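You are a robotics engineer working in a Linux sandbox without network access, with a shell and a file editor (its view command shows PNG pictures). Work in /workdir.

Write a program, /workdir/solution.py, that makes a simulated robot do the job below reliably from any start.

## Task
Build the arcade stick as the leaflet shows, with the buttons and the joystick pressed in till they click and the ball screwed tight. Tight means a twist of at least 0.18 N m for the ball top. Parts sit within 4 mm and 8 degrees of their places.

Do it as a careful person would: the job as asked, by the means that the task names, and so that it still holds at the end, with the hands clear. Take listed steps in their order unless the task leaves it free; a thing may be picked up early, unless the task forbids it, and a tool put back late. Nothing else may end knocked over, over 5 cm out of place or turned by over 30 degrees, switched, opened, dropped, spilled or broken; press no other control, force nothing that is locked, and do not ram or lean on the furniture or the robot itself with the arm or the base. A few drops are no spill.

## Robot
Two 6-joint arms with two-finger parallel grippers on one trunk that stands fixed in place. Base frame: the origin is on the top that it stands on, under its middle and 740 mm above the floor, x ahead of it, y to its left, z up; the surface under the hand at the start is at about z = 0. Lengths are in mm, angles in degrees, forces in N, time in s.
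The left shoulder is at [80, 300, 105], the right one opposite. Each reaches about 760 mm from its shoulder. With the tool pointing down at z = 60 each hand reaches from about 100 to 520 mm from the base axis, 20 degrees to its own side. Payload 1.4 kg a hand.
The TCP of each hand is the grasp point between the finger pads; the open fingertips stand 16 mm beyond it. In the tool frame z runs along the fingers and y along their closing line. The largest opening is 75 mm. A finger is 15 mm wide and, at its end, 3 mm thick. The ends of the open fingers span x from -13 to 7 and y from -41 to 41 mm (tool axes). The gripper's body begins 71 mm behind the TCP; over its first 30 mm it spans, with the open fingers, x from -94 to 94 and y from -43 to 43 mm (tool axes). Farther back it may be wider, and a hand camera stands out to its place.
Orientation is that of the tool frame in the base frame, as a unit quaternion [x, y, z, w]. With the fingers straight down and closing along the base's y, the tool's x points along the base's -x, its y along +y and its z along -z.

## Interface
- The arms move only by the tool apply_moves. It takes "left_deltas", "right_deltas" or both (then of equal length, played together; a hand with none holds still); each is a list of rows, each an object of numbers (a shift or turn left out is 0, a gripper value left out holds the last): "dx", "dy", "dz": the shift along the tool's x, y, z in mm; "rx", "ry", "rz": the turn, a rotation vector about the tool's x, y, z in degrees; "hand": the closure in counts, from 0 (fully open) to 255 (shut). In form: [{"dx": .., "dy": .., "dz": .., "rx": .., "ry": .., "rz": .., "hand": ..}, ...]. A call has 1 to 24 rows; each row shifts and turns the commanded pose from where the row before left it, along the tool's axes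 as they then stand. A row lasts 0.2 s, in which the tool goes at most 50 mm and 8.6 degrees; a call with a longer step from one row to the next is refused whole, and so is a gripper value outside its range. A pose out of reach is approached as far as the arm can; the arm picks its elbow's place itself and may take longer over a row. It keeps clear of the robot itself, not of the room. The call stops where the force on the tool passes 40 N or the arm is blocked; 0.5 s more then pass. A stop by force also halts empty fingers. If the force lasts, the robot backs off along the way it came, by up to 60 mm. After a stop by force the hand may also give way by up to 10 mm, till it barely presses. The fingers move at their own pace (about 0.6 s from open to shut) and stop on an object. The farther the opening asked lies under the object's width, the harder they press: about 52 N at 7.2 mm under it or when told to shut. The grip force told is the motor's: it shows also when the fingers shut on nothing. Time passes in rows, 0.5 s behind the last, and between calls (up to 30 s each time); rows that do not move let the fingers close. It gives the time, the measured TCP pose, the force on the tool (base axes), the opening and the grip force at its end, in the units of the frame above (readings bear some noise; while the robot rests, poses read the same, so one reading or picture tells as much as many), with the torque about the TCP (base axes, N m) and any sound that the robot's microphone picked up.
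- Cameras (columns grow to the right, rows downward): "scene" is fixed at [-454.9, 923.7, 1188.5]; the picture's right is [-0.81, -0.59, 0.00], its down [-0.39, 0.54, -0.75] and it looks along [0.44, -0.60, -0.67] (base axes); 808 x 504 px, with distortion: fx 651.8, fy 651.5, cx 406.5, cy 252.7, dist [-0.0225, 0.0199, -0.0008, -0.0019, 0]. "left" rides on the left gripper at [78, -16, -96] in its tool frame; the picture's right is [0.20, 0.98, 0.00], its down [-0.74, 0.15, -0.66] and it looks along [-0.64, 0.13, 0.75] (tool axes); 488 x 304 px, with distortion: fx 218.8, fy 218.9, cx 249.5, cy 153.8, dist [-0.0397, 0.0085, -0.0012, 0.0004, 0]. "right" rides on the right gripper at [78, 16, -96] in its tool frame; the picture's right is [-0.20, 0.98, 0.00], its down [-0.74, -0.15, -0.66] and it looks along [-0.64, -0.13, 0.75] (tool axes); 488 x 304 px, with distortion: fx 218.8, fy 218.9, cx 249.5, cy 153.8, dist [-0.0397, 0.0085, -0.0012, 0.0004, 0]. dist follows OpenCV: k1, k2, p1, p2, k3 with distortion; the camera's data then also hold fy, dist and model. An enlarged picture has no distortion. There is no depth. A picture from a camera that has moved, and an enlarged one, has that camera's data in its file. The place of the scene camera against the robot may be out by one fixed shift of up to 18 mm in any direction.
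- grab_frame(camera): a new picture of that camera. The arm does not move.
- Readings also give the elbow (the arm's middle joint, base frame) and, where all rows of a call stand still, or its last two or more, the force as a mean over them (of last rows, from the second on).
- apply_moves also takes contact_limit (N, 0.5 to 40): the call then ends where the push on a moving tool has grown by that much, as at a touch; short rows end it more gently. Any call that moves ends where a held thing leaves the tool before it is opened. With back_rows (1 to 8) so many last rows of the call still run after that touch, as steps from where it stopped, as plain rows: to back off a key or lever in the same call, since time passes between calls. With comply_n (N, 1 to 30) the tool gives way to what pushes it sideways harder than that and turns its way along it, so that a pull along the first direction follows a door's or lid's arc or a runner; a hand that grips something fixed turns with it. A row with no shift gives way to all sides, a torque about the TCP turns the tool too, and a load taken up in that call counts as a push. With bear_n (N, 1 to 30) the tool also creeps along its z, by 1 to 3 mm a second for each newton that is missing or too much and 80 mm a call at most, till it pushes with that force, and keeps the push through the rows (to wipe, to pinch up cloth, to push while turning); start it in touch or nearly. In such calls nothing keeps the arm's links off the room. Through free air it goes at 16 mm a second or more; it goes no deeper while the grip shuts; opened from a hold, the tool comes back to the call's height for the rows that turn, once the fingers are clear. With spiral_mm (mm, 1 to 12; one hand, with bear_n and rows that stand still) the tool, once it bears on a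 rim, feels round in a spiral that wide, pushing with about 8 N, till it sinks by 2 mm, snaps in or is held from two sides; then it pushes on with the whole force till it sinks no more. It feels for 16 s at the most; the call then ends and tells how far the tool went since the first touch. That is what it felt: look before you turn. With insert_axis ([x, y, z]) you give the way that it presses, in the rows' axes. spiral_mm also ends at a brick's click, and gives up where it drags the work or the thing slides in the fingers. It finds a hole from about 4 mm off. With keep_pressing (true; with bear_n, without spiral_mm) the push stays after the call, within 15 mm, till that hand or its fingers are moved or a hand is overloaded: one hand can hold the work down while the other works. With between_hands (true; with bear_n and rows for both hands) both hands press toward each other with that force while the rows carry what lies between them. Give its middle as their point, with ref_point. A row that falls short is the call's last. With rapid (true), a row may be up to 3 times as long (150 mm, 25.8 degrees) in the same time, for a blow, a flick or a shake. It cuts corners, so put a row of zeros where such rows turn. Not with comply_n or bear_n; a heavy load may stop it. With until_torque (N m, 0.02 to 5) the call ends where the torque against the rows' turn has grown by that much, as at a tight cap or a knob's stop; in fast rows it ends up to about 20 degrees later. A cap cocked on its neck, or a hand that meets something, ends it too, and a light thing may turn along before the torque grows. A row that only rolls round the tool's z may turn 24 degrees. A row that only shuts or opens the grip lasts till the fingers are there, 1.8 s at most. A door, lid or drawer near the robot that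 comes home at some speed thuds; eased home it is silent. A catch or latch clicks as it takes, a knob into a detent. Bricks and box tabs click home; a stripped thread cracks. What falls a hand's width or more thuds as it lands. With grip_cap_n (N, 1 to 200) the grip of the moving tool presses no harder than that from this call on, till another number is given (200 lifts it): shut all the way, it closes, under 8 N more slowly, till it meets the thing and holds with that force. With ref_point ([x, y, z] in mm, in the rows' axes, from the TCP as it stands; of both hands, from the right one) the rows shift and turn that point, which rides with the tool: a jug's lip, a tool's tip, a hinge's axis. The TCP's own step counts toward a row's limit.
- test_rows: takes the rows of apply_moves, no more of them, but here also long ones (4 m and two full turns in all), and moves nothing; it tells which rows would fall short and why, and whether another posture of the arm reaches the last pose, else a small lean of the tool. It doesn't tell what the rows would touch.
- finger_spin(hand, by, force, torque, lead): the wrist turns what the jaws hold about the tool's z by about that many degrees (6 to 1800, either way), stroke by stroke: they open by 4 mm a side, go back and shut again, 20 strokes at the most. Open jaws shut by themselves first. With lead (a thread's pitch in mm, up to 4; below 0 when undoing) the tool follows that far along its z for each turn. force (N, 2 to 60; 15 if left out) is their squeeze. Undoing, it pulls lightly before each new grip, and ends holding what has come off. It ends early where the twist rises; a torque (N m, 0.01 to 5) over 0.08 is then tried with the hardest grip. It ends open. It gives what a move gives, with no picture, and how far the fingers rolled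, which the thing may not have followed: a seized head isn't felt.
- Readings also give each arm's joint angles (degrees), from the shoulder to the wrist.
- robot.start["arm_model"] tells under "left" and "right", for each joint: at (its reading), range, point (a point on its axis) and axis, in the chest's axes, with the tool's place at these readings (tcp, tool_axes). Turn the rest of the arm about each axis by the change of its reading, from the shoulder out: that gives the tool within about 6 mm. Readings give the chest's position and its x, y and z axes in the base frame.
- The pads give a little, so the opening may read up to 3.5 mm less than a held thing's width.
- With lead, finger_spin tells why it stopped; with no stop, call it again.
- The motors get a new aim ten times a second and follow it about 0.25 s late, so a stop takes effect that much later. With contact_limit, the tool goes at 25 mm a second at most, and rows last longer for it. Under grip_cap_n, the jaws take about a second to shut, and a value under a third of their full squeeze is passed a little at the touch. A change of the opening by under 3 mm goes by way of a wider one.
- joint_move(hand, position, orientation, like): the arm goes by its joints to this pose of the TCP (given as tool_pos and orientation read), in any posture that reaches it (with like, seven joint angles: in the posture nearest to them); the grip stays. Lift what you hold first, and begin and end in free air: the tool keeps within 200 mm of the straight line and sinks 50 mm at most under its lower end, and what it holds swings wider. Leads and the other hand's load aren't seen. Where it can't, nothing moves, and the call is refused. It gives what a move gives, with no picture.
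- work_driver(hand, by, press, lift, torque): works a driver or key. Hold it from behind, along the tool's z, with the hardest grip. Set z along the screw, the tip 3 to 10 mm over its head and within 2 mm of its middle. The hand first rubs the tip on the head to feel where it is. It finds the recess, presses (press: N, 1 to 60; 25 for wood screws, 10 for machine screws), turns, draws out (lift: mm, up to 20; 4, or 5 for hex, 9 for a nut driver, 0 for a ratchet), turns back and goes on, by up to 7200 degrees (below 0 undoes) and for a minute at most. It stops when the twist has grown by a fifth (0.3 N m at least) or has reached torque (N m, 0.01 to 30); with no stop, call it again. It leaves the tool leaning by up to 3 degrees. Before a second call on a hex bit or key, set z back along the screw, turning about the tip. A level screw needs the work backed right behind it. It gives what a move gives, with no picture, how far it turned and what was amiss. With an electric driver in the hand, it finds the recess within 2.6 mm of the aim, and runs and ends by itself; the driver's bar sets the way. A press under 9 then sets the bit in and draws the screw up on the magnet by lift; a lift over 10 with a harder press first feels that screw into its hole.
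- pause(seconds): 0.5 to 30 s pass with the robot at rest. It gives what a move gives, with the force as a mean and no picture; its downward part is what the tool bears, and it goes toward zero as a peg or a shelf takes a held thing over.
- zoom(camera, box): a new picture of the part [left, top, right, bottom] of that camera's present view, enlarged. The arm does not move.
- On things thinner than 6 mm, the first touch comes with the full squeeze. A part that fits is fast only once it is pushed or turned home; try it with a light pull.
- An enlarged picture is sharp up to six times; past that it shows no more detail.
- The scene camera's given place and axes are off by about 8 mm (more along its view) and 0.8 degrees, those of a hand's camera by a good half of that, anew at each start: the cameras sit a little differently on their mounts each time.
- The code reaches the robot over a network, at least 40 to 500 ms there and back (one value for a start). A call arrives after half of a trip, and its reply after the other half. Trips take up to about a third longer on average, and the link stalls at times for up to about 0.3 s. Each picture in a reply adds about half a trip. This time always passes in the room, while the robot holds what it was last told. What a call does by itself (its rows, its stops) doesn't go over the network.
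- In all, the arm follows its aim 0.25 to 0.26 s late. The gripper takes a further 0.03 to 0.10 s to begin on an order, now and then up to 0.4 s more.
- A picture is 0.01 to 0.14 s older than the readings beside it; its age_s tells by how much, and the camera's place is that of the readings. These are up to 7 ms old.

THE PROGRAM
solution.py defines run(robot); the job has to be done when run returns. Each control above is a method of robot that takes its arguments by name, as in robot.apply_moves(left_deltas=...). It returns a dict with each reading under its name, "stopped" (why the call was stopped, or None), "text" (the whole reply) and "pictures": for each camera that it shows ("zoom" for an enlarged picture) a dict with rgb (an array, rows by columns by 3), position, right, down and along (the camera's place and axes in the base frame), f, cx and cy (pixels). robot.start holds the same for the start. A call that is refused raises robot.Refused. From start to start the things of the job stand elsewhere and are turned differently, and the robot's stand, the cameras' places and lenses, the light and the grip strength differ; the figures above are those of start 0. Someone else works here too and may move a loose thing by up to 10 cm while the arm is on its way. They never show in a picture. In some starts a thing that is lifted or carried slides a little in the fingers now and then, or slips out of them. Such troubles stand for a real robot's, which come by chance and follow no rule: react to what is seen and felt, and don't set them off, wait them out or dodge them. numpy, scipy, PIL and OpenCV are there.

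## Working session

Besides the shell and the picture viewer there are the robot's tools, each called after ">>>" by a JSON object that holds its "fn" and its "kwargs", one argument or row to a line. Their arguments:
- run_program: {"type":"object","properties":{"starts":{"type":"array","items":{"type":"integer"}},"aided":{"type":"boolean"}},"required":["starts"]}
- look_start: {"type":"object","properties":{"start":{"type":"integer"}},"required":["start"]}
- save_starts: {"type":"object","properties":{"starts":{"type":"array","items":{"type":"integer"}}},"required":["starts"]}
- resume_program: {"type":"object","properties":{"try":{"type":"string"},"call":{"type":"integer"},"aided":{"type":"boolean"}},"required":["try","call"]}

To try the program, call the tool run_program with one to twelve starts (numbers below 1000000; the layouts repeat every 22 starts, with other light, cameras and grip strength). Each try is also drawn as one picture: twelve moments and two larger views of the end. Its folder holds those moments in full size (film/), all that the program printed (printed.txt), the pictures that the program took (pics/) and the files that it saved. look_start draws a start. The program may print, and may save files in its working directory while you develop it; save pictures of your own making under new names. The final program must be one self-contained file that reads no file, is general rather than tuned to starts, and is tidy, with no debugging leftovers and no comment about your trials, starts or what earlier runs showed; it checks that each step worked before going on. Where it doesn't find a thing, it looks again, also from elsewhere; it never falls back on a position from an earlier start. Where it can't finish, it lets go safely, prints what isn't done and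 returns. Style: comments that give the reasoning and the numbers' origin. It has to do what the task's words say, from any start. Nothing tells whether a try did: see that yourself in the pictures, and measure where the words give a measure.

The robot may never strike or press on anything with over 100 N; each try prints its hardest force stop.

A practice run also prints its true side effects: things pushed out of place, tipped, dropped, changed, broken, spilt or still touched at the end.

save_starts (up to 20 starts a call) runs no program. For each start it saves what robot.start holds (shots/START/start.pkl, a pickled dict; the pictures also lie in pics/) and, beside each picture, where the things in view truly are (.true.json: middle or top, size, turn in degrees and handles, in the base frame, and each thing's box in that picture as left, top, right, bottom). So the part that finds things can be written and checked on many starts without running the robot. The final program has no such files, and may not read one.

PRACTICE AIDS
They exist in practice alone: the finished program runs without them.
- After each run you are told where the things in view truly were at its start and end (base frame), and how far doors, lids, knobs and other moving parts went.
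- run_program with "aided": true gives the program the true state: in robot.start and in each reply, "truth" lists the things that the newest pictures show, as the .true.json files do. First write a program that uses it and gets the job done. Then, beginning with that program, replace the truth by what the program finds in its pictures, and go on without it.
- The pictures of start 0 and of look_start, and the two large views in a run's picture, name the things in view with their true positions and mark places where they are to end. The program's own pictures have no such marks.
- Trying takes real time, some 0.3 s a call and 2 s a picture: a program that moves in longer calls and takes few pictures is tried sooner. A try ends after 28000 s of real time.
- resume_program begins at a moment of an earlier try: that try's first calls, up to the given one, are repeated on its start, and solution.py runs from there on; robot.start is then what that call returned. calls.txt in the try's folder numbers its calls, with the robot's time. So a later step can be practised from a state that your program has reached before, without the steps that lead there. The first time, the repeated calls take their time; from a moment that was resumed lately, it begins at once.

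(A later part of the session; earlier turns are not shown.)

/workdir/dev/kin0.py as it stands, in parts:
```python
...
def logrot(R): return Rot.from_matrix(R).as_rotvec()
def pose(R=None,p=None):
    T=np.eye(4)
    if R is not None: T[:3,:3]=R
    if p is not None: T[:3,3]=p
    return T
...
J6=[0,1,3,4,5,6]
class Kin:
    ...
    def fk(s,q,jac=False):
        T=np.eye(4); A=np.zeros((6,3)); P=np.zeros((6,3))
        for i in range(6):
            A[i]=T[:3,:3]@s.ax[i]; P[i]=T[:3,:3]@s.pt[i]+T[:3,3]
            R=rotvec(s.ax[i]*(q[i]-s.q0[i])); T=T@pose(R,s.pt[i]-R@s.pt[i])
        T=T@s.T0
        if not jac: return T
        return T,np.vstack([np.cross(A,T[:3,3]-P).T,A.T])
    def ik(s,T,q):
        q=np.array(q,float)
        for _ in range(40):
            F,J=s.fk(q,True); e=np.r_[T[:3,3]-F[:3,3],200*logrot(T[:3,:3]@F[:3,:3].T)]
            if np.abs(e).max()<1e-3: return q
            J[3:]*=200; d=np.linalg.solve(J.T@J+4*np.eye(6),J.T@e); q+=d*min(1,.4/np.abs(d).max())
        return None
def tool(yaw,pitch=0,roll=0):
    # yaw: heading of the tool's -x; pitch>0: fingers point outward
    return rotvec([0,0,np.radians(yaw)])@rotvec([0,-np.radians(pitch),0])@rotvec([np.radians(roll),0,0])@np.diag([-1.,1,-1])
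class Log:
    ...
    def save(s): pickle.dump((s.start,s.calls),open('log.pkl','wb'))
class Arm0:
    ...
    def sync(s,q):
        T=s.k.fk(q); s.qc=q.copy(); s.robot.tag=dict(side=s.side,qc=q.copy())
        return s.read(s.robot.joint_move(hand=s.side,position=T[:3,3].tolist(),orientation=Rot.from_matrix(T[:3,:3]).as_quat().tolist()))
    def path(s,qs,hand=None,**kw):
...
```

View /workdir/start0/pics/000_scene.png

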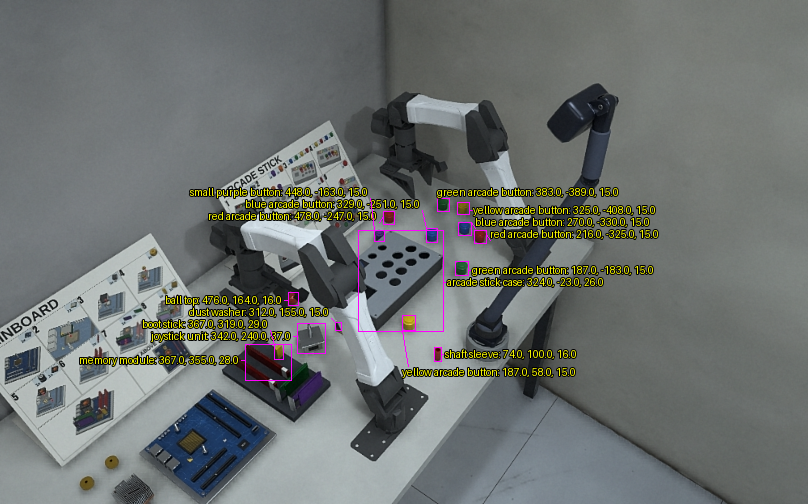

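View /workdir/tmp/lay.png

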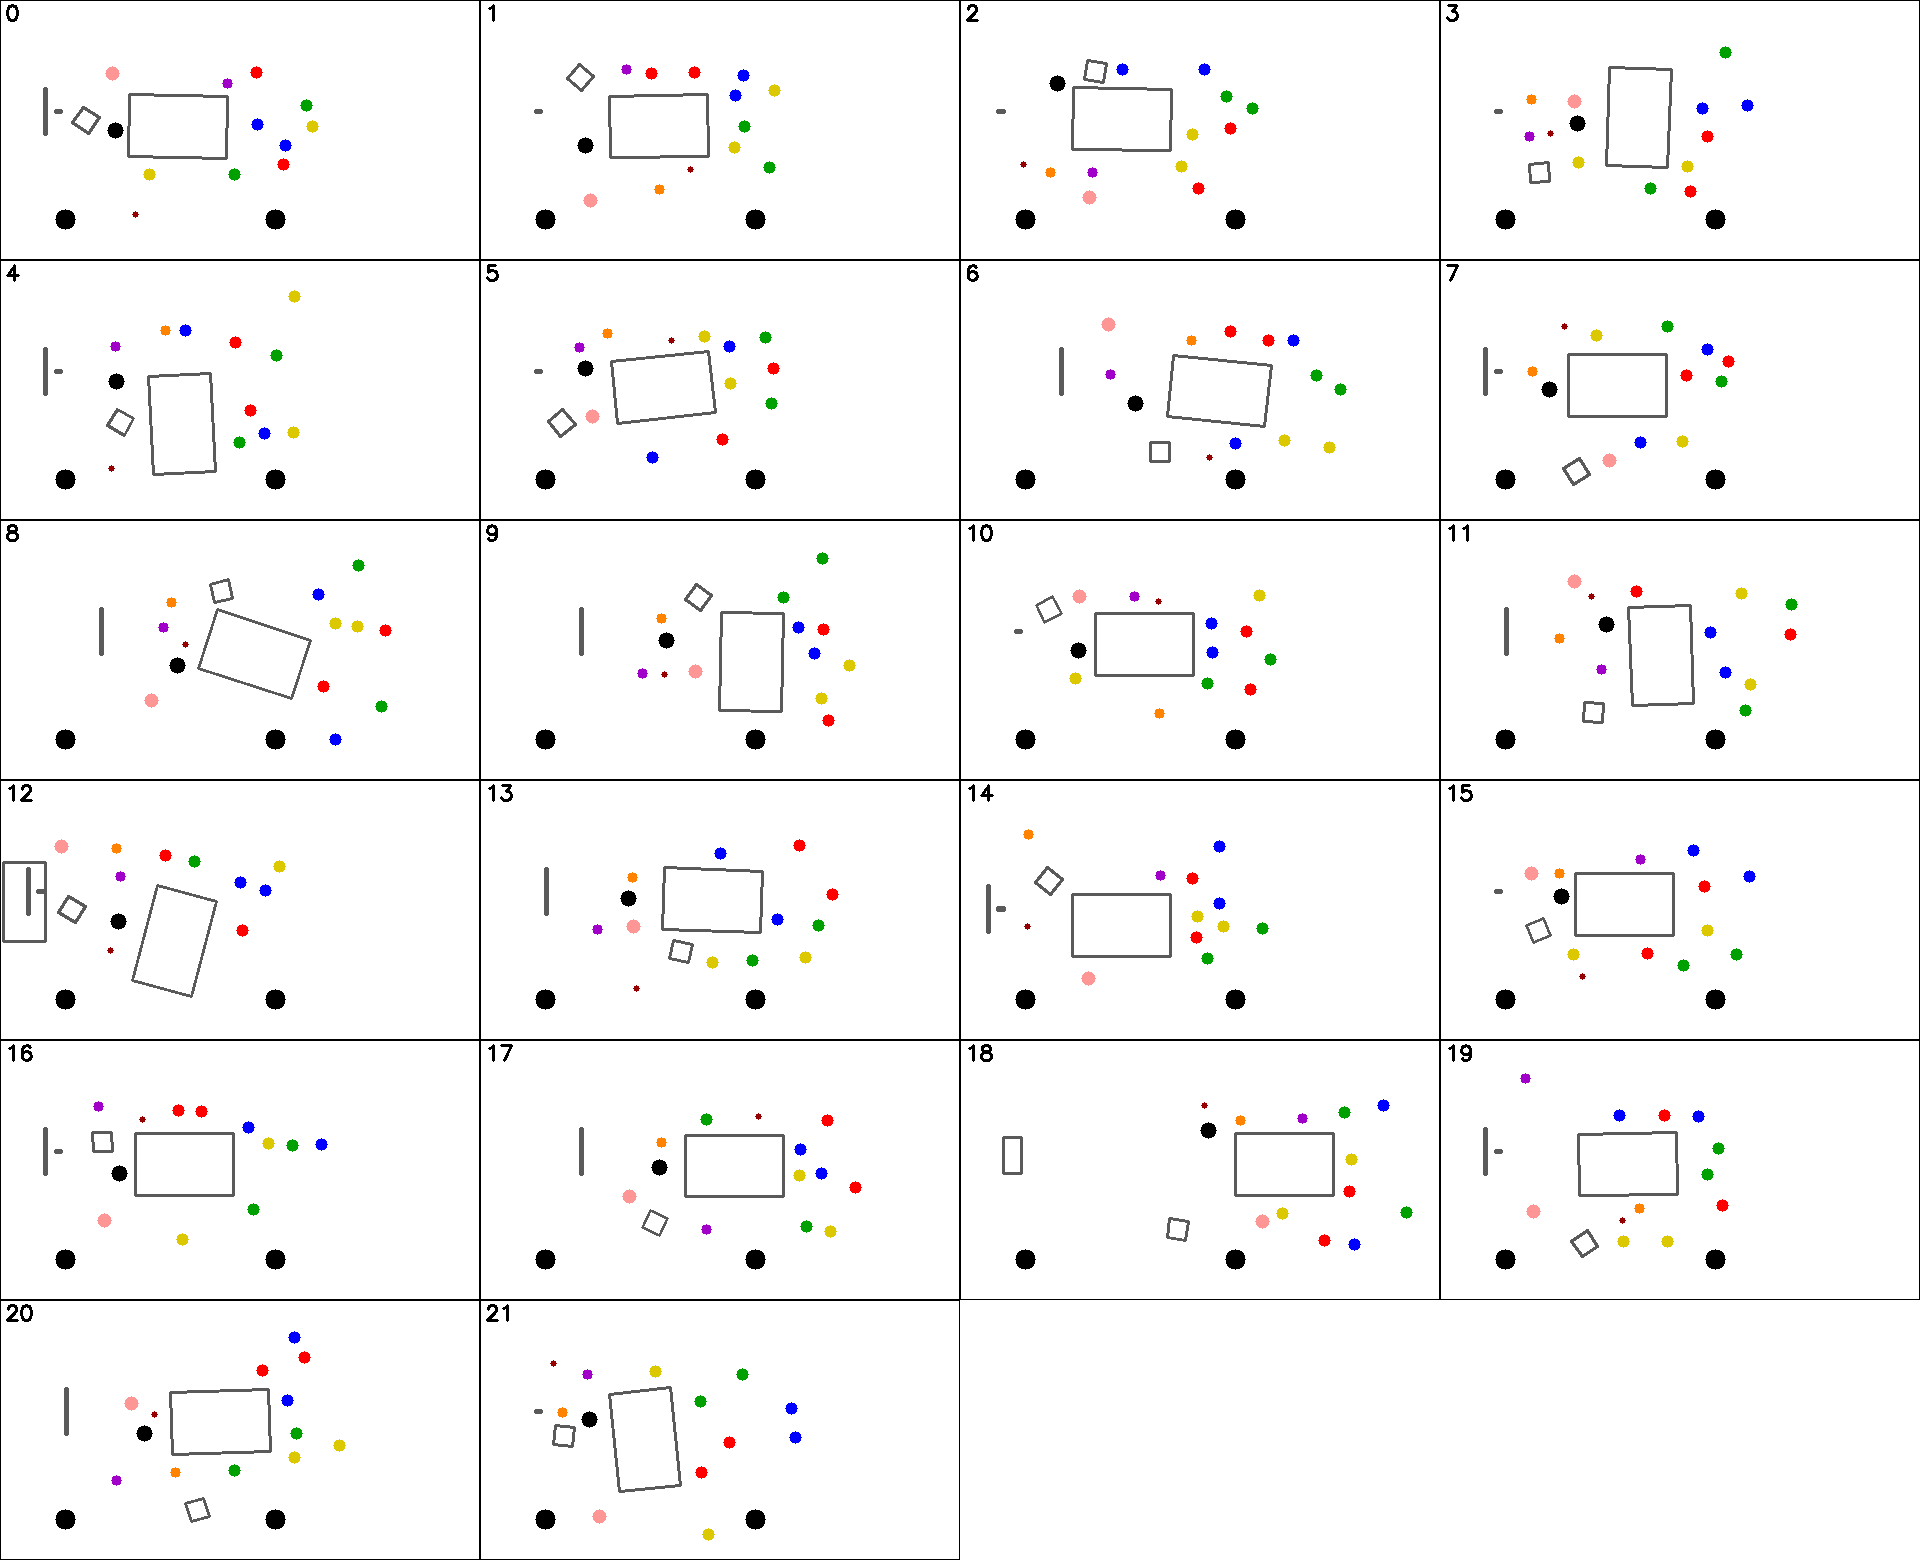

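```bash
cd /workdir; cat dev/e1.py; echo ------; cat dev/e2.py; echo -----; cat tmp/a8.py; echo -----; cat tmp/a9.py; cat tmp/mont.py; cat shots/1/pics/000_scene.true.json | head -60
```

```text
def run(robot):
    robot=Log(robot); rng=np.random.default_rng(1)
    case=[t for t in robot.start['truth'] if 'case' in t['name']][0]; C=np.array(case['centre'])
    try:
      for side in ('right','left'):
        a=Arm0(robot,side); home=a.k.q0.copy(); a.sync(home)
        base=a.k.pt[0]; n=0; tries=0
        while n<22 and tries<5000:
            tries+=1
            p=np.array([rng.uniform(150,430),rng.uniform(-300,300)+C[1],rng.uniform(125,190)])
            head=np.degrees(np.arctan2(p[1]-base[1],p[0]-base[0]))
            R=tool(head+rng.uniform(-100,100))
            R=rotvec(np.radians(rng.uniform(0,25))*np.array([np.sin(np.radians(head)),-np.cos(np.radians(head)),0]))@R
            q=a.k.ik(pose(R,p),home)
            if q is None or (q<a.k.lim[:,0]+.06).any() or (q>a.k.lim[:,1]-.06).any() or q[2]<.4: continue
            if np.hypot(*(p-base)[:2])<230 or abs(p[1])>420: continue
            cam=p+R@np.array([78,0,-96]); al=R@np.array([-.64,-.13 if side=='right' else .13,.75])
            d=C+[0,0,26]-cam
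            if d@al/np.linalg.norm(d)<np.cos(np.radians(38)) or np.linalg.norm(d)>330: continue
            if (R.T@d)[0]/(R.T@d)[2]<-.8: continue
            if min(a.k.fk(a.qc+(q-a.qc)*t)[2,3] for t in np.linspace(0,1,10))<112: continue
            a.path([q]); robot.grab_frame(camera=side); n+=1
            if n%3==0:
                amp=np.radians([.9,1.2,1.4,2,2,2])
                a.path([q+amp*s*(1-i/10) for i,s in enumerate([1,-1]*5)]+[q]); robot.grab_frame(camera=side)
        a.path([home])
    finally: robot.save()
------
def run(robot):
    robot=Log(robot)
    try:
        p=robot.start['pictures']['scene']
        def proj(X):
            d=np.array(X,float)-p['position']; z=d@p['along']
            return np.array([p['cx']+p['f']*(d@p['right'])/z,p['cy']+p['f']*(d@p['down'])/z]),z
        a=Arm0(robot,'right'); home=a.k.q0.copy(); a.sync(home)
        P=np.array([190,0,120.]); head=np.degrees(np.arctan2(P[1]-p['position'][1],P[0]-p['position'][0]))
        print(head)
        q=a.k.ik(pose(tool(66),P),home+[1,0,0,0,0,0]); a.path([q])
        for yaw,hand in ((head+90,0),(head+90,255),(head+135,0),(head+180,0),(head+180,140)):
            q=a.k.ik(pose(tool(yaw),P),q); print(np.degrees(q).round())
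            a.path([q,q,q,q],hand=hand)
            for dz,hh in ((35,62),(130,170)):
                u,z=proj(P+[0,0,dz]); h=hh*p['f']/z; w=h*1.6
                robot.zoom(camera='scene',box=[int(max(0,u[0]-w)),int(max(0,u[1]-h)),int(min(808,u[0]+w)),int(min(504,u[1]+h))])
    finally: robot.save()
-----
import sys; sys.path.insert(0,'dev')
from vis0 import *
np.set_printoptions(precision=0,suppress=True,linewidth=220)
V={s:View(pickle.load(open(f'shots/{s}/start.pkl','rb'))['pictures']['scene']) for s in range(22)}
def tri(obs):
    A=np.zeros((3,3));b=np.zeros(3)
    for s,uv in obs:
        d=V[s].rays([uv])[0]; d/=np.linalg.norm(d); M=np.eye(3)-np.outer(d,d); A+=M; b+=M@V[s].T[:3,3]
    return np.linalg.solve(A,b)
print('TL',tri([(1,(53,157)),(0,(215,186)),(10,(72,117)),(15,(86,160))]))
print('TR',tri([(0,(330,121)),(15,(283,1)),(7,(291,155))]))
print('BL',V[1].onplane([(194,272)],0),V[10].onplane([(188,235)],0),'BR',V[1].onplane([(352,109)],0),V[10].onplane([(370,94)],0))
print('mast',V[1].onplane([(487,400)],40),V[10].onplane([(486,358)],40),V[1].onplane([(487-32,400),(487+32,400)],20))
print('mast up',tri([(0,(592,178)),(16,(738,3)),(12,(682,15))]))
print('table',V[0].onplane([(593,242),(395,495)],0),V[6].onplane([(494,62),(676,320)],0),V[18].onplane([(690,175),(592,480)],0),V[9].onplane([(547,166),(517,440)],0))
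print('holder',V[0].onplane([(222,375),(300,420),(331,390),(262,338)],10))
print('leaf2',V[0].onplane([(62,465),(218,341)],0), 'board',V[0].onplane([(139,457),(218,501),(276,434),(209,390)],8))
print('base plate',V[1].onplane([(518,277),(539,299),(611,227),(592,207)],0))
# leaflet's bottom edge in every start: rectify the table
W=[]
for s in (1,2,3,4,5,6,9,13,17,18,20,21):
    v=V[s]; X,Y=np.meshgrid(np.arange(720,-150,-3.),np.arange(450,-1000,-3.),indexing='ij')
    im=samp(v.rgb,v.proj(np.dstack([X,Y,0*X]))).copy()
    for x in range(0,700,100): cv2.line(im,(0,int((720-x)/3)),(500,int((720-x)/3)),(0,120,255),1)
    for y in range(-900,500,100): cv2.line(im,(int((450-y)/3),0),(int((450-y)/3),300),(0,120,255) if y else (255,0,0),1)
    cv2.putText(im,str(s),(5,280),0,.8,(255,255,0),2); W.append(im)
cv2.imwrite('tmp/a.png',np.vstack([np.hstack(W[i:i+3]) for i in (0,3,6,9)])[...,::-1])
-----
import sys; sys.path.insert(0,'dev')
from vis0 import *
import json
from scipy.optimize import least_squares
np.set_printoptions(precision=1,suppress=True,linewidth=220)
V={s:View(pickle.load(open(f'shots/{s}/start.pkl','rb'))['pictures']['scene']) for s in range(22)}
def sheet(p,u,w):  # u: to the reader's right, w: up the sheet
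    x0,y0,yaw,lean=p[:4]; a=np.radians(lean)
    L=np.stack([w*np.sin(a),-u,w*np.cos(a)],-1); return L@rotvec([0,0,np.radians(yaw)]).T+[x0,y0,0]
# start 0: three corners + start 1: three corners
f=lambda p:np.r_[(V[0].proj(sheet(p,np.array([-1,1,1])*p[4]/2,np.array([1,1,0])*p[5]))-[(215,186),(330,121),(374,203)]).ravel(),(V[1].proj(sheet([p[6],p[7],p[8],p[3]],np.array([-1,-1,1])*p[4]/2,np.array([1,0,0])*p[5]))-[(53,157),(194,272),(352,109)]).ravel()]
r=least_squares(f,[525,-40,0,25,420,297,525,-40,0]); print(r.x,r.fun); p=r.x
U,Wv=np.meshgrid(np.arange(-220,220,.5),np.arange(310,-10,-.5))
z=View({**json.load(open('runs/004_start1/pics/001_zoom.json')),'rgb':cv2.imread('runs/004_start1/z0.png')[...,::-1].copy()})
ref=samp(z.rgb,z.proj(sheet([p[6],p[7],p[8],p[3]],U,Wv)))
cv2.imwrite('tmp/ref.png',ref[...,::-1])
U2,W2=U[::6,::6],Wv[::6,::6]; R=np.log(cv2.GaussianBlur(ref.mean(2),(0,0),3)[::6,::6]); R-=cv2.GaussianBlur(R,(0,0),6)
tiles=[]
for s in range(22):
    v=V[s]; lg=np.log(v.grey+3); best=(-9,)
    def sc(q):
        I=samp(lg,v.proj(sheet([*q,p[3]],U2,W2))); I=np.clip(I-cv2.GaussianBlur(I,(0,0),6),-1,.4); return (I*R).sum()/np.sqrt((I*I).sum()*(R*R).sum()+1e-9)
    for x0 in range(455,570,12):
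        for y0 in range(-480,80,10):
            c=sc([x0,y0,0])
            if c>best[0]: best=(c,[x0,y0,0])
    from scipy.optimize import minimize
    q=minimize(lambda q:-sc(q),best[1],method='Nelder-Mead',options=dict(initial_simplex=np.array(best[1])+np.vstack([np.zeros(3),np.diag([6,6,2])]),maxfev=120)).x
    print(s,q,round(sc(q),2))
    t=samp(v.rgb,v.proj(sheet([*q,p[3]],U[400:,60:-100],Wv[400:,60:-100]))); t=cv2.resize(np.clip(t*(200/np.percentile(t,90)),0,255).astype(np.uint8),(480,160)); cv2.putText(t,str(s),(3,20),0,.7,(255,0,0),2); tiles.append(t)
tiles+=[0*t]*2
T=np.vstack([np.hstack(tiles[i:i+3]) for i in range(0,24,3)]); cv2.imwrite('tmp/a.png',T[...,::-1])
import sys
from PIL import Image
# usage: out cols width files...
out,cols,w=sys.argv[1],int(sys.argv[2]),int(sys.argv[3]); fs=sys.argv[4:]
ims=[Image.open(f).convert('RGB') for f in fs]
h=int(w*ims[0].height/ims[0].width)
W=Image.new('RGB',(cols*w,((len(ims)+cols-1)//cols)*h))
for k,im in enumerate(ims): W.paste(im.resize((w,h),Image.LANCZOS),((k%cols)*w,(k//cols)*h))
W.save(out)
{"time_s": 0.0, "things": [{"name": "arcade stick case", "centre": [325.0, -27.0, 26.0], "size": [280.0, 176.0, 52.0], "yaw": -89.0, "tilt": 0, "foot_top_z": [0.0, 52.0], "box": [254, 170, 443, 360]}, {"name": "dust washer", "centre": [271.0, 185.0, 15.0], "size": [40.0, 40.0, 2.0], "yaw": -100.0, "tilt": 0, "foot_top_z": [14.0, 16.0], "box": [277, 367, 301, 391]}, {"name": "shaft sleeve", "centre": [202.0, -115.0, 16.0], "size": [16.0, 16.0, 31.0], "yaw": -12.0, "tilt": 0, "foot_top_z": [0.0, 31.0], "box": [433, 266, 444, 279]}, {"name": "joystick unit", "centre": [464.0, 199.0, 37.0], "size": [54.0, 54.0, 73.0], "yaw": -131.0, "tilt": 0, "foot_top_z": [0.0, 73.0], "box": [182, 290, 218, 325]}, {"name": "ball top", "centre":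 [113.0, 170.0, 16.0], "size": [35.0, 35.0, 32.0], "yaw": 3.0, "tilt": 0, "foot_top_z": [0.0, 32.0], "box": [355, 426, 377, 449]}, {"name": "red arcade button", "centre": [477.0, -5.0, 15.0], "size": [34.0, 34.0, 30.0], "yaw": -49.0, "tilt": 0, "foot_top_z": [0.0, 30.0], "box": [269, 209, 290, 230]}, {"name": "yellow arcade button", "centre": [264.0, -240.0, 15.0], "size": [34.0, 34.0, 30.0], "yaw": 35.0, "tilt": 0, "foot_top_z": [0.0, 30.0], "box": [448, 190, 466, 211]}, {"name": "green arcade button", "centre": [323.0, -270.0, 15.0], "size": [34.0, 34.0, 30.0], "yaw": 97.0, "tilt": 0, "foot_top_z": [0.0, 30.0], "box": [433, 158, 452, 179]}, {"name": "blue arcade button", "centre": [471.0, -268.0, 15.0], "size": [34.0, 34.0, 30.0], "yaw": 3.0, "tilt": 0, "foot_top_z": [0.0, 30.0], "box": [372, 112, 390, 132]}, {"name": "green arcade button", "centre": [206.0, -342.0, 15.0], "size": [34.0, 34.0, 30.0], "yaw": -6.0, "tilt": 0, "foot_top_z": [0.0, 30.0], "box": [508, 169, 527, 190]}, {"name": "blue arcade button", "centre": [413.0, -243.0, 15.0], "size": [34.0, 34.0, 30.0], "yaw": 156.0, "tilt": 0, "foot_top_z": [0.0, 30.0], "box": [386, 139, 405, 160]}, {"name": "red arcade button", "centre": [479.0, -126.0, 15.0], "size": [34.0, 34.0, 30.0], "yaw": 96.0, "tilt": 0, "foot_top_z": [0.0, 30.0], "box": [316, 162, 335, 183]}, {"name": "yellow arcade button", "centre": [426.0, -356.0, 15.0], "size": [34.0, 34.0, 30.0], "yaw": -169.0, "tilt": 0, "foot_top_z": [0.0, 30.0], "box": [421, 95, 439, 115]}, {"name": "small orange button", "centre": [145.0, -28.0, 15.0], "size": [28.0, 28.0, 30.0], "yaw": 26.0, "tilt": 0, "foot_top_z": [0.0, 30.0], "box": [423, 322, 440, 340]}, {"name": "small purple button", "centre": [488.0, 67.0, 15.0], "size": [28.0, 28.0, 30.0], "yaw": -170.0, "tilt":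 0, "foot_top_z": [0.0, 30.0], "box": [238, 236, 256, 253]}, {"name": "boot stick", "centre": [367.0, 319.0, 29.0], "size": [18.0, 8.0, 47.0], "yaw": -90.0, "tilt": 0, "foot_top_z": [5.0, 52.0], "box": [176, 402, 188, 408]}]}
```

```bash
cd /workdir; ls runs/004_start1 runs/005_start7 runs/009_start7; python3 - <<'E'
import pickle,numpy as np,cv2
st,calls=pickle.load(open('runs/007_start1/log.pkl','rb'))
ims=[c[2]['pictures'][k]['rgb'] for c in calls if c[0]=='grab_frame' for k in c[2]['pictures']]
print(len(ims))
sel=ims[::7][:9]
M=np.vstack([np.hstack(sel[i*3:i*3+3]) for i in range(3)])
cv2.imwrite('tmp/a.png',M[...,::-1])
print(st['arm_model']['right'])
E
```

```text
runs/004_start1:
calls.txt
film
film.png
pics
printed.txt
solution.py
z0.png
z1.png
z2.png
z3.png
z4.png
z5.png
z6.png
z7.png

runs/005_start7:
arcade_stick_case.pkl
arcade_stick_case.png
ball_top.pkl
ball_top.png
calls.txt
dust_washer.pkl
dust_washer.png
film
film.png
joystick_unit.pkl
joystick_unit.png
pics
printed.txt
shaft_sleeve.pkl
shaft_sleeve.png
small_orange_button.pkl
small_orange_button.png
solution.py
yellow_arcade_button.pkl
yellow_arcade_button.png

runs/009_start7:
calls.txt
film
film.png
log.pkl
pics
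printed.txt
solution.py
58
{'at': [0.52, 25.39, 0.0, 73.54, 81.58, 89.27, 0.7], 'range': [[-148.0, 173.0], [-88.0, 118.0], [0.0, 0.0], [2.0, 175.0], [-88.0, 88.0], [2.0, 178.0], [-118.0, 118.0]], 'point': [[60.0, -300.0, -40.9], [80.0, -299.8, 0.0], [80.0, -299.8, 0.0], [193.2, -298.8, 238.5], [444.5, -296.5, 259.8], [483.4, -296.1, 185.4], [443.6, -296.0, 150.5]], 'axis': [[0.0, 0.0, 1.0], [-0.0091, 1.0, 0.0], [0.0, 0.0, 0.0], [-0.0091, 1.0, 0.0], [-0.0091, 1.0, 0.0], [-0.9999, -0.0091, 0.009], [-0.0091, 0.0126, -0.9999]], 'slides': [False, False, False, False, False, False, False], 'tcp': [398.4, -294.3, 19.9], 'tool_axes': [[-1.0, 0.003, 0.0091], [0.0031, 0.9999, 0.0126], [-0.0091, 0.0126, -0.9999]]}
```

View /workdir/tmp/a.png

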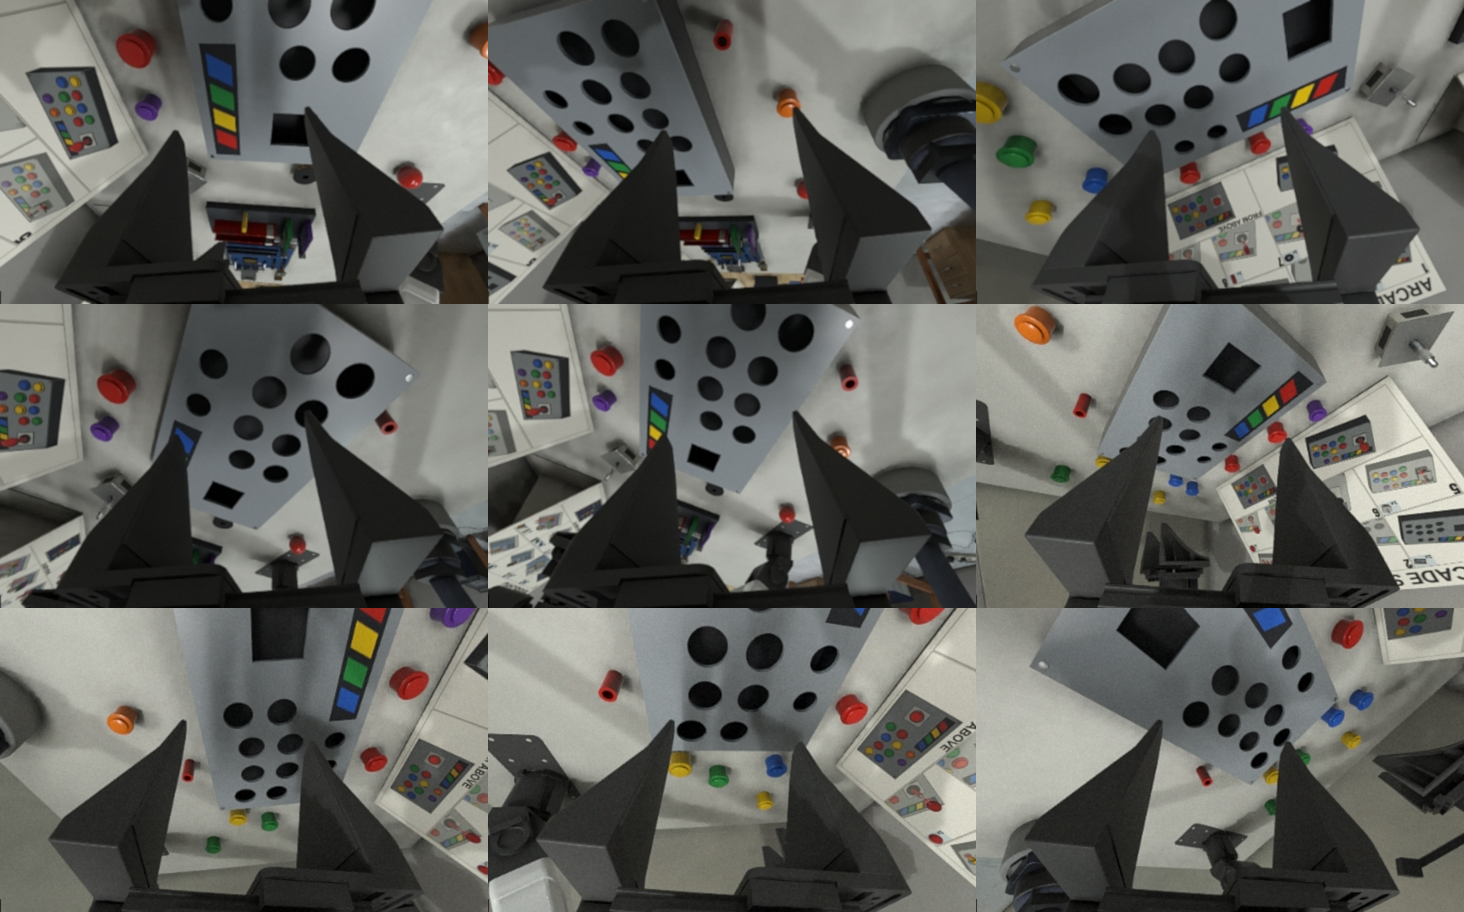

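View /workdir/tmp/ref.png

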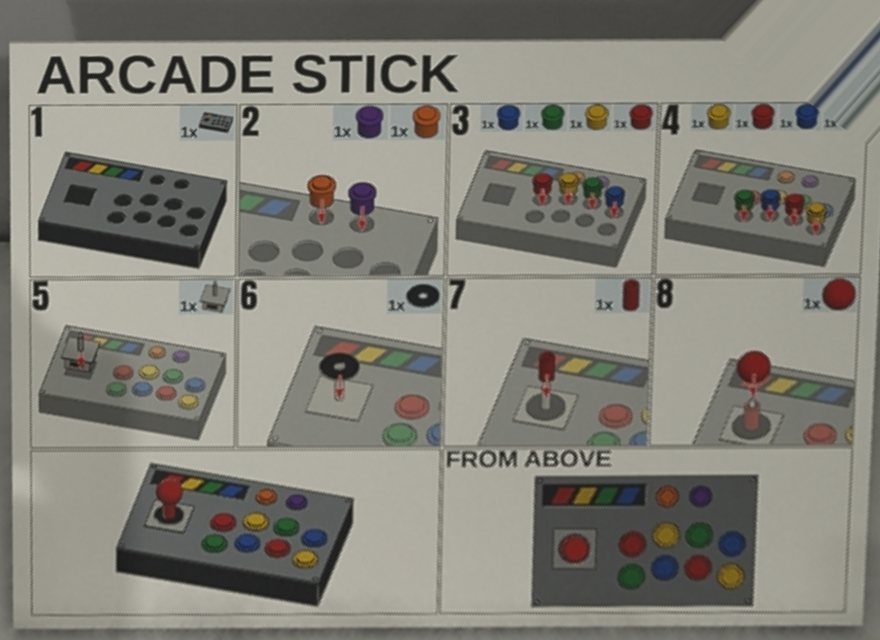

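```bash
cd /workdir; python3 tmp/mont.py tmp/a.png 3 600 runs/005_start7/{ball_top,dust_washer,joystick_unit,shaft_sleeve,small_orange_button,yellow_arcade_button}.png; cat tmp/a5.py | head -60; cat tmp/a6.py | head -60
```

```text
import sys; sys.path.insert(0,'dev')
from vis0 import *
st,calls=pickle.load(open('runs/009_start7/log.pkl','rb'))
ims=[]
for n,k,r,t in calls:
    if n!='zoom': last=r; continue
    v=View(r['pictures']['zoom']); im=(255*(v.rgb/255.)**.55).astype(np.uint8).copy()
    T=pose(Rot.from_quat(last['right_orientation']).as_matrix(),last['right_tool_pos'])
    z=(T[:3,3]-v.T[:3,3])@v.T[:3,2]; print(len(ims),'mm/px',z/v.f,last['right_opening'])
    ims.append(im)
cv2.imwrite('tmp/a.png',np.vstack([np.hstack([ims[i][:504] for i in r]) for r in((2,3),(6,7))])[...,::-1])
import sys; sys.path.insert(0,'dev')
from vis0 import *
np.set_printoptions(precision=1,suppress=True,linewidth=220)
st,calls=pickle.load(open('runs/008_start7/log.pkl','rb'))
ims=[]
for n,k,r,t in calls:
    if n not in('zoom','grab_frame'): last=r; continue
    if n=='zoom' and k['camera']=='right':
        v=View(r['pictures']['zoom']); T=pose(Rot.from_quat(last['right_orientation']).as_matrix(),last['right_tool_pos']); X=inv(T)@v.T
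        print(last['right_opening'],X[:3,3],v.K.ravel()[[0,2,5]],X[:3,:3].round(3).tolist())
        ims.append((v,X,last['right_opening']))
    if n=='grab_frame' and k['camera']=='right' and last['right_opening']>70: full=r['pictures']['right']['rgb']
v=ims[0][0]
g=lambda a,k:cv2.resize((255*(a/255.)**.55).astype(np.uint8),None,fx=k,fy=k,interpolation=cv2.INTER_CUBIC)
a=np.hstack([g(v.rgb[120:300,0:130],5),g(v.rgb[70:250,370:488],5)])
b=g(full[90:],3)
W=np.zeros((a.shape[0]+b.shape[0],b.shape[1],3),np.uint8); W[:a.shape[0],:a.shape[1]]=a; W[a.shape[0]:]=b
cv2.imwrite('tmp/a.png',W[...,::-1])
pickle.dump(ims,open('tmp/f.pkl','wb'))
```

View /workdir/tmp/a.png

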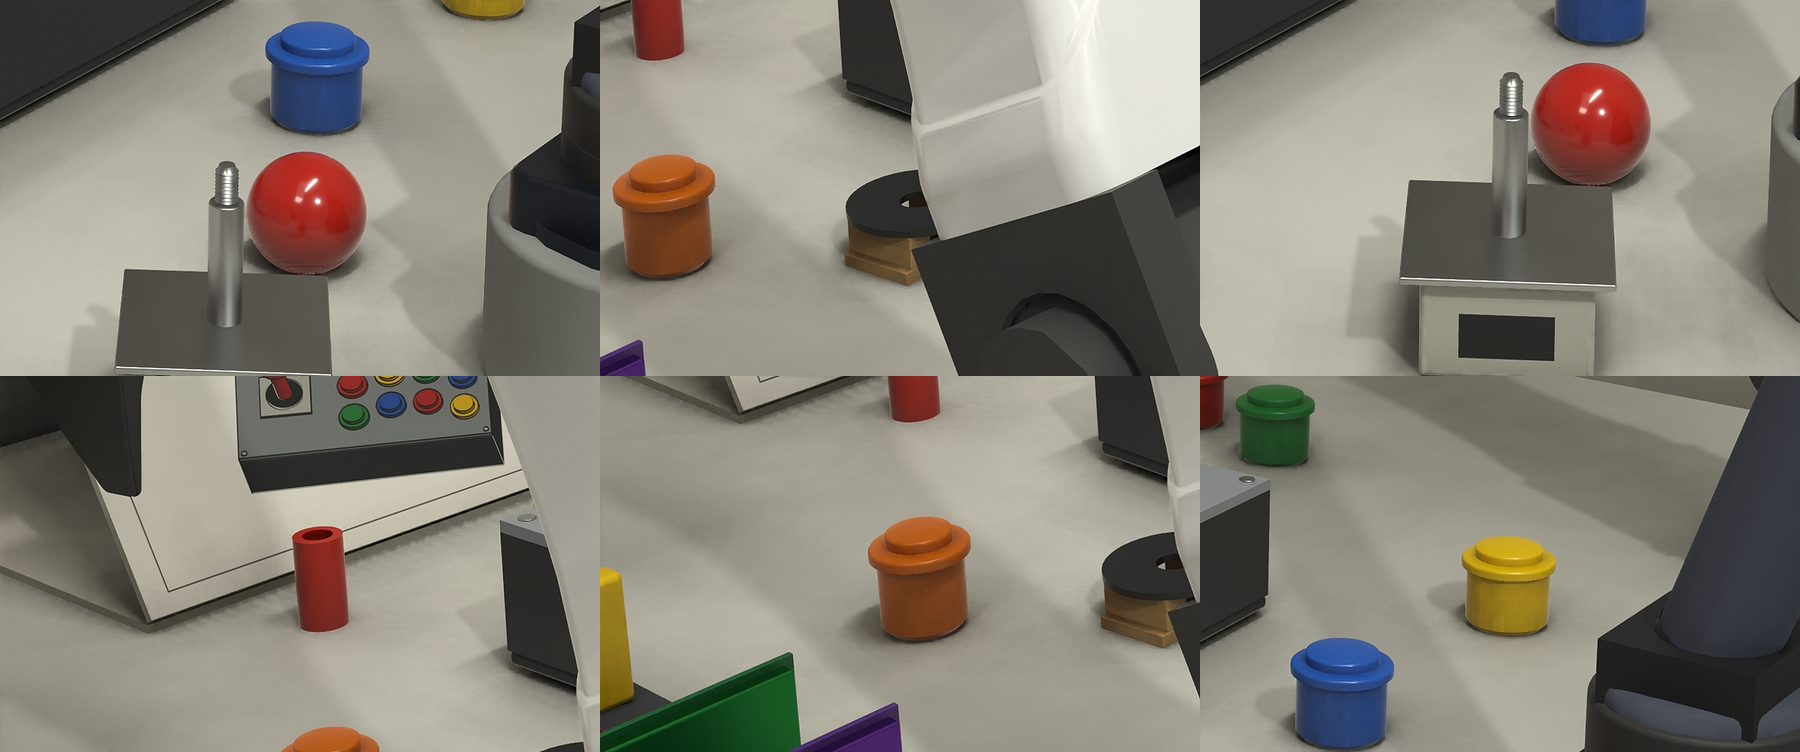

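```bash
cd /workdir; cat > tmp/k1.py <<'E'
import sys; sys.path.insert(0,'dev')
from kin0 import *
np.set_printoptions(precision=2,suppress=True,linewidth=220)
for s in (1,10,15):
  st,calls=pickle.load(open(f'runs/007_start{s}/log.pkl','rb'))
  for side in('right','left'):
    k=Kin(st,side); E=[];Tq=[]
    for n,kw,r,t in calls:
        if n=='grab_frame' and t['side']==side and side+'_force' in r or n=='apply_moves' and t['side']==side:
            T=pose(Rot.from_quat(r[side+'_orientation']).as_matrix(),r[side+'_tool_pos']); q=k.ik(T,np.radians(np.array(r[side+'_joint angles'])[J6]))
            _,J=k.fk(q,True); J[:3]/=1000
            E.append(t['qc']-q); Tq.append(J.T@np.r_[r[side+'_force'],r[side+'_torque']])
    E=np.array(E);Tq=np.array(Tq)
    print(s,side,len(E),'kp',np.array([np.polyfit(E[:,i],Tq[:,i],1)[0] for i in range(6)]),'corr',np.array([np.corrcoef(E[:,i],Tq[:,i])[0,1] for i in range(6)]),'tau rms',Tq.std(0))
print([ (n,list(r.keys())) for n,kw,r,t in calls[:3]])
print(calls[1][2]['text'])
E
python3 tmp/k1.py
```

```text
1 right 30 kp [  7.18  20.52 -39.    10.15  -1.97  -0.19] corr [ 0.21  0.85 -0.88  0.43 -0.25 -0.1 ] tau rms [0.19 0.37 0.75 0.51 0.08 0.06]
1 left 30 kp [-14.16  20.15 -50.37  12.59  -2.78  -0.27] corr [-0.36  0.86 -0.91  0.36 -0.24 -0.12] tau rms [0.24 0.42 0.92 0.69 0.1  0.08]
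10 right 30 kp [ -4.63  19.42 -37.15   8.02   3.93  -0.01] corr [-0.12  0.8  -0.89  0.32  0.39 -0.01] tau rms [0.23 0.45 0.86 0.56 0.09 0.08]
10 left 30 kp [ -9.46  16.72 -44.6    5.31   0.87   0.03] corr [-0.28  0.65 -0.89  0.19  0.08  0.01] tau rms [0.25 0.44 0.86 0.59 0.12 0.08]
15 right 30 kp [  9.52  21.36 -43.63   9.24  -0.46  -0.09] corr [ 0.24  0.83 -0.92  0.36 -0.05 -0.04] tau rms [0.22 0.43 0.88 0.58 0.09 0.07]
15 left 30 kp [-20.35  23.31 -45.74   7.76  -1.87  -0.18] corr [-0.61  0.77 -0.92  0.28 -0.15 -0.1 ] tau rms [0.23 0.48 0.9  0.58 0.11 0.07]
[('joint_move', ['stopped', 'text', 'time_s', 'left_tool_pos', 'left_orientation', 'left_force', 'left_torque', 'left_opening', 'left_grasp_force', 'left_joint angles', 'left_elbow', 'right_tool_pos', 'right_orientation', 'right_force', 'right_torque', 'right_opening', 'right_grasp_force', 'right_joint angles', 'right_elbow', 'chest position', 'chest axes', 'truth', 'pictures']), ('apply_moves', ['stopped', 'text', 'time_s', 'left_tool_pos', 'left_orientation', 'left_force', 'left_torque', 'left_opening', 'left_grasp_force', 'left_joint angles', 'left_elbow', 'right_tool_pos', 'right_orientation', 'right_force', 'right_torque', 'right_opening', 'right_grasp_force', 'right_joint angles', 'right_elbow', "right joints allow a turn about the tool's z of", 'chest position', 'chest axes', 'truth', 'pictures']), ('grab_frame', ['stopped', 'text', 'taken', 'truth', 'pictures'])]
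time_s: 4.0
left_tool_pos: [396.7, 293.6, 117.4]
left_orientation: [0.0, 1.0, -0.005, -0.003]
left_force: [-1.0, 0.7, 0.0]
left_torque: [0.0, 0.01, -0.04]
left_opening: 75.1
left_grasp_force: 0.0
left_joint angles: [0.7, 24.7, 0.0, 76.2, 79.5, 89.4, 0.7]
left_elbow: [190.0, 297.9, 345.1]
right_tool_pos: [358.3, -17.5, 148.7]
right_orientation: [0.758, -0.648, 0.0, -0.071]
right_force: [-3.4, -3.3, -2.2]
right_torque: [0.01, 0.01, 0.03]
right_opening: 75.1
right_grasp_force: 0.0
right_joint angles: [48.1, 31.5, 0.0, 58.4, 81.9, 89.8, -50.8]
right_elbow: [165.0, -182.1, 330.2]
right joints allow a turn about the tool's z of: [180.0, -60.0]
chest position: [0.1, -0.0, 105.0]
chest axes: [[1.0, 0.0, 0.0], [0.0, 1.0, 0.0], [0.0, 0.0, 1.0]]
```

```bash
cd /workdir; cat > dev/e3.py <<'E'
class Arm1(Arm0):
    def __init__(s,robot,side):
        Arm0.__init__(s,robot,side); w=np.radians([.3,1,1,.65,.65,.9]); s.hi=w.copy(); s.lo=-w; s.sync(s.k.q0.copy()); s.ff=s.qc-s.q
    def read(s,r):
        Arm0.read(s,r); q=s.q
        _,J=s.k.fk(q,True); F=s.k.fk(q)
        e=np.r_[s.T[:3,3]-F[:3,3],logrot(s.T[:3,:3]@F[:3,:3].T)]; W=np.r_[[1/.03]*3,[1/6e-4]*3]
        A=np.vstack([J*W[:,None],np.eye(6)/5e-4]); s.q=q+np.linalg.lstsq(A,np.r_[e*W,np.zeros(6)],rcond=None)[0]
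        return r
    def go(s,goal,n,dwell=1,dead=0.02):
        q0=s.q.copy(); d=goal-q0; mv=np.abs(d)>np.radians(dead)
        ff=np.where(mv,np.where(d>0,s.hi,s.lo),s.qc-q0); g=np.where(mv,goal,q0)
        t=(1-np.cos(np.pi*np.arange(1,n+1)/n))/2
        s.path([q0+(g-q0)*x+ff for x in t]+[g+ff]*dwell)
        err=(s.qc-s.q)-ff; big=np.abs(d)>np.radians(2)
        s.hi+=np.where(mv&((d>0)|big),err,0); s.lo+=np.where(mv&((d<0)|big),err,0)
def run(robot):
    np.set_printoptions(precision=2,suppress=True,linewidth=220)
    robot=Log(robot); rng=np.random.default_rng(2)
    try:
        a=Arm1(robot,'right'); home=a.k.q0.copy()
        for i in range(5):
            P=np.array([rng.uniform(250,400),rng.uniform(-300,0),rng.uniform(100,130)]); R=tool(rng.uniform(-20,80))
            for j,d in enumerate([[0,0,0],[0,0,-25],rng.normal(0,2,3),rng.normal(0,.8,3)]):
                P=P+d; g=a.k.ik(pose(R,P),home); out=[]
                for it in range(4):
                    a.go(g,(8,3,1,1)[j] if it==0 else 1); out.append(np.linalg.norm(a.T[:3,3]-P))
                    print(i,j,it,'e',a.T[:3,3]-P,'dq',np.degrees(a.q-g),'hi',np.degrees(a.hi),'lo',np.degrees(a.lo))
        # press on the table
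        for P,yaw in(([330,-360,60],-10),([200,-120,60],100)):
            P=np.array(P,float); R=tool(yaw)
            a.path([a.qc]*3,hand=255); a.go(a.k.ik(pose(R,P+[0,0,60]),home),8)
            for z in [60,30,20,15,10,5,0,-5,-10,-15,-20,-25,-30,-40]:
                P[2]=z; g=a.k.ik(pose(R,P),home); mid=(a.hi+a.lo)/2
                r=a.path([g+mid]*4); print(z,a.T[:3,3],'F',r['right_mean force'] if 'right_mean force' in r else r['right_force'],r['right_torque'],'dq',np.degrees(g-a.q),r['stopped'])
                if r['stopped'] or r['right_force'][2]>28: break
            P[2]=120; a.path([a.k.ik(pose(R,P),home)])
    finally: robot.save()
E
cat dev/kin0.py dev/e3.py > solution.py
```

```text
(no output)
```

>>> {"fn": "run_program", "kwargs": {
  "starts": [2]
}}

```text
start 2: the program ran to its end; ended at 142 s after 111 calls; force stops 0; side effects: none; picture: runs/010_start2/film.png
truly, at the start (base frame, mm): arcade stick case middle [345.0, 23.0, 26.0], turned -91.0 degrees; dust washer middle [447.0, 206.0, 15.0], turned -79.0 degrees; shaft sleeve middle [217.0, 305.0, 16.0], turned 28.0 degrees; joystick unit middle [482.0, 98.0, 37.0], turned 171.0 degrees; ball top middle [121.0, 115.0, 16.0], turned -174.0 degrees; red arcade button middle [146.0, -195.0, 15.0], turned 40.0 degrees; yellow arcade button middle [210.0, -147.0, 15.0], turned -50.0 degrees; green arcade button middle [411.0, -276.0, 15.0], turned 156.0 degrees; blue arcade button middle [487.0, 22.0, 15.0], turned 164.0 degrees; green arcade button middle [377.0, -350.0, 15.0], turned 3.0 degrees; blue arcade button middle [487.0, -212.0, 15.0], turned -148.0 degrees; red arcade button middle [319.0, -286.0, 15.0], turned -112.0 degrees; yellow arcade button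 middle [301.0, -179.0, 15.0], turned -166.0 degrees; small orange button middle [194.0, 226.0, 15.0], turned 58.0 degrees; small purple button middle [193.0, 108.0, 15.0], turned -175.0 degrees; boot stick middle [367.0, 369.0, 29.0], turned -90.0 degrees
truly, at the end (base frame, mm): arcade stick case middle [345.0, 23.0, 26.0], turned -91.0 degrees; dust washer middle [447.0, 206.0, 15.0], turned -79.0 degrees; shaft sleeve middle [217.0, 305.0, 16.0], turned 28.0 degrees; joystick unit middle [482.0, 98.0, 37.0], turned 171.0 degrees; ball top middle [121.0, 115.0, 16.0], turned -174.0 degrees; red arcade button middle [146.0, -195.0, 15.0], turned 40.0 degrees; yellow arcade button middle [210.0, -147.0, 15.0], turned -49.0 degrees; green arcade button middle [411.0, -276.0, 15.0], turned 156.0 degrees; blue arcade button middle [487.0, 22.0, 15.0], turned 164.0 degrees; green arcade button middle [381.0, -349.0, 15.0], turned -9.0 degrees; blue arcade button middle [487.0, -212.0, 15.0], turned -148.0 degrees; red arcade button middle [319.0, -286.0, 15.0], turned -112.0 degrees; yellow arcade button middle [301.0, -179.0, 15.0], turned -166.0 degrees; small orange button middle [194.0, 226.0, 15.0], turned 58.0 degrees; small purple button middle [193.0, 108.0, 15.0], turned -175.0 degrees; boot stick middle [367.0, 369.0, 29.0], turned -90.0 degrees
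2] F [0.11, 0.41, 1.27] [-0.03, 0.03, 0.01] dq [ 0.07  0.29  2.11 -1.06 -0.18  0.49] None
15 [ 337.8 -362.9   23.3] F [0.03, 0.5, 1.1] [0.0, -0.01, 0.03] dq [ 0.06  0.32  1.88 -0.81 -0.19  0.43] None
10 [ 338.4 -363.    20.8] F [-0.42, -0.5, 4.11] [0.03, -0.08, -0.03] dq [ 0.06  0.46  2.33 -1.4  -0.19  0.43] None
5 [ 337.9 -363.1   20.4] F [-0.4, -0.71, 7.78] [0.04, -0.18, 0.01] dq [ 0.09  0.92  2.86 -2.48 -0.2   0.44] None
0 [ 335.6 -363.1   14.9] F [-0.17, -0.84, 10.59] [-0.02, -0.07, 0.03] dq [ 0.11  1.11  2.46 -2.58 -0.36  0.34] None
-5 [ 335.5 -363.5   14.6] F [0.26, -0.13, 11.38] [-0.02, -0.04, -0.02] dq [ 0.17  1.61  3.01 -3.63 -0.39  0.37] None
-10 [ 335.9 -363.4   14.4] F [0.07, -0.2, 14.23] [-0.01, -0.03, -0.02] dq [ 0.14  2.12  3.58 -4.64 -0.37  0.36] None
-15 [ 335.9 -363.3   14. ] F [0.43, -0.12, 18.5] [0.01, -0.06, 0.02] dq [ 0.13  2.64  4.06 -5.65 -0.37  0.35] None
-20 [ 335.7 -363.1   13.5] F [0.7, -0.49, 21.96] [-0.02, -0.1, 0.04] dq [ 0.11  3.19  4.5  -6.67 -0.36  0.34] None
-25 [ 335.7 -363.4   13.1] F [-0.39, -0.37, 24.99] [0.0, -0.11, 0.02] dq [ 0.15  3.72  4.98 -7.71 -0.38  0.36] None
-30 [ 333.9 -362.7   12. ] F [-0.28, -0.11, 27.85] [0.01, -0.09, 0.04] dq [ 0.1   4.35  5.12 -8.78 -0.37  0.33] None
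60 [ 199.7 -116.    65.6] F [0.55, -0.38, 0.84] [-0.07, 0.02, -0.04] dq [-0.49  0.25  1.16 -0.68 -0.07 -0.88] None
30 [ 199.7 -114.8   38. ] F [-0.29, 0.71, 2.76] [-0.01, 0.04, -0.03] dq [-0.55  0.55  1.52 -1.23  0.1  -0.65] None
20 [ 200.  -114.5   27.2] F [-0.14, -0.12, 1.2] [-0.04, 0.03, 0.02] dq [-0.54  0.51  1.39 -1.03  0.1  -0.55] None
15 [ 200.3 -114.3   21.3] F [0.18, 0.18, 1.03] [0.0, 0.0, 0.02] dq [-0.52  0.4   1.3  -0.83  0.09 -0.54] None
10 [ 200.5 -115.    17.7] F [-0.33, 0.79, 5.69] [-0.03, 0.01, -0.06] dq [-0.4   0.7   1.36 -1.17  0.08 -0.43] None
5 [ 200.7 -115.2   17.5] F [-0.71, 1.44, 9.54] [-0.03, 0.06, -0.04] dq [-0.33  1.21  2.04 -2.42  0.09 -0.43] None
0 [ 200.8 -115.4   17.2] F [-2.13, 1.21, 13.6] [-0.13, 0.04, -0.03] dq [-0.27  1.81  2.61 -3.58  0.12 -0.36] None
-5 [ 200.7 -115.7   17.2] F [-2.03, 1.71, 17.9] [-0.1, 0.04, -0.04] dq [-0.28  2.46  3.21 -4.87  0.08 -0.36] None
-10 [ 200.7 -115.7   16.9] F [-3.03, 1.08, 21.95] [-0.12, 0.1, -0.05] dq [-0.28  3.1   3.76 -6.03  0.08 -0.36] None
-15 [ 200.2 -115.8   16.4] F [-3.1, 1.8, 26.17] [-0.18, 0.08, -0.03] dq [-0.35  3.68  4.32 -7.3   0.12 -0.36] None
-20 [ 199.2 -117.7   14. ] F [-3.25, 2.21, 29.08] [-0.18, 0.06, -0.07] dq [-0.32  4.06  4.54 -8.44  0.1  -0.47] None
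```

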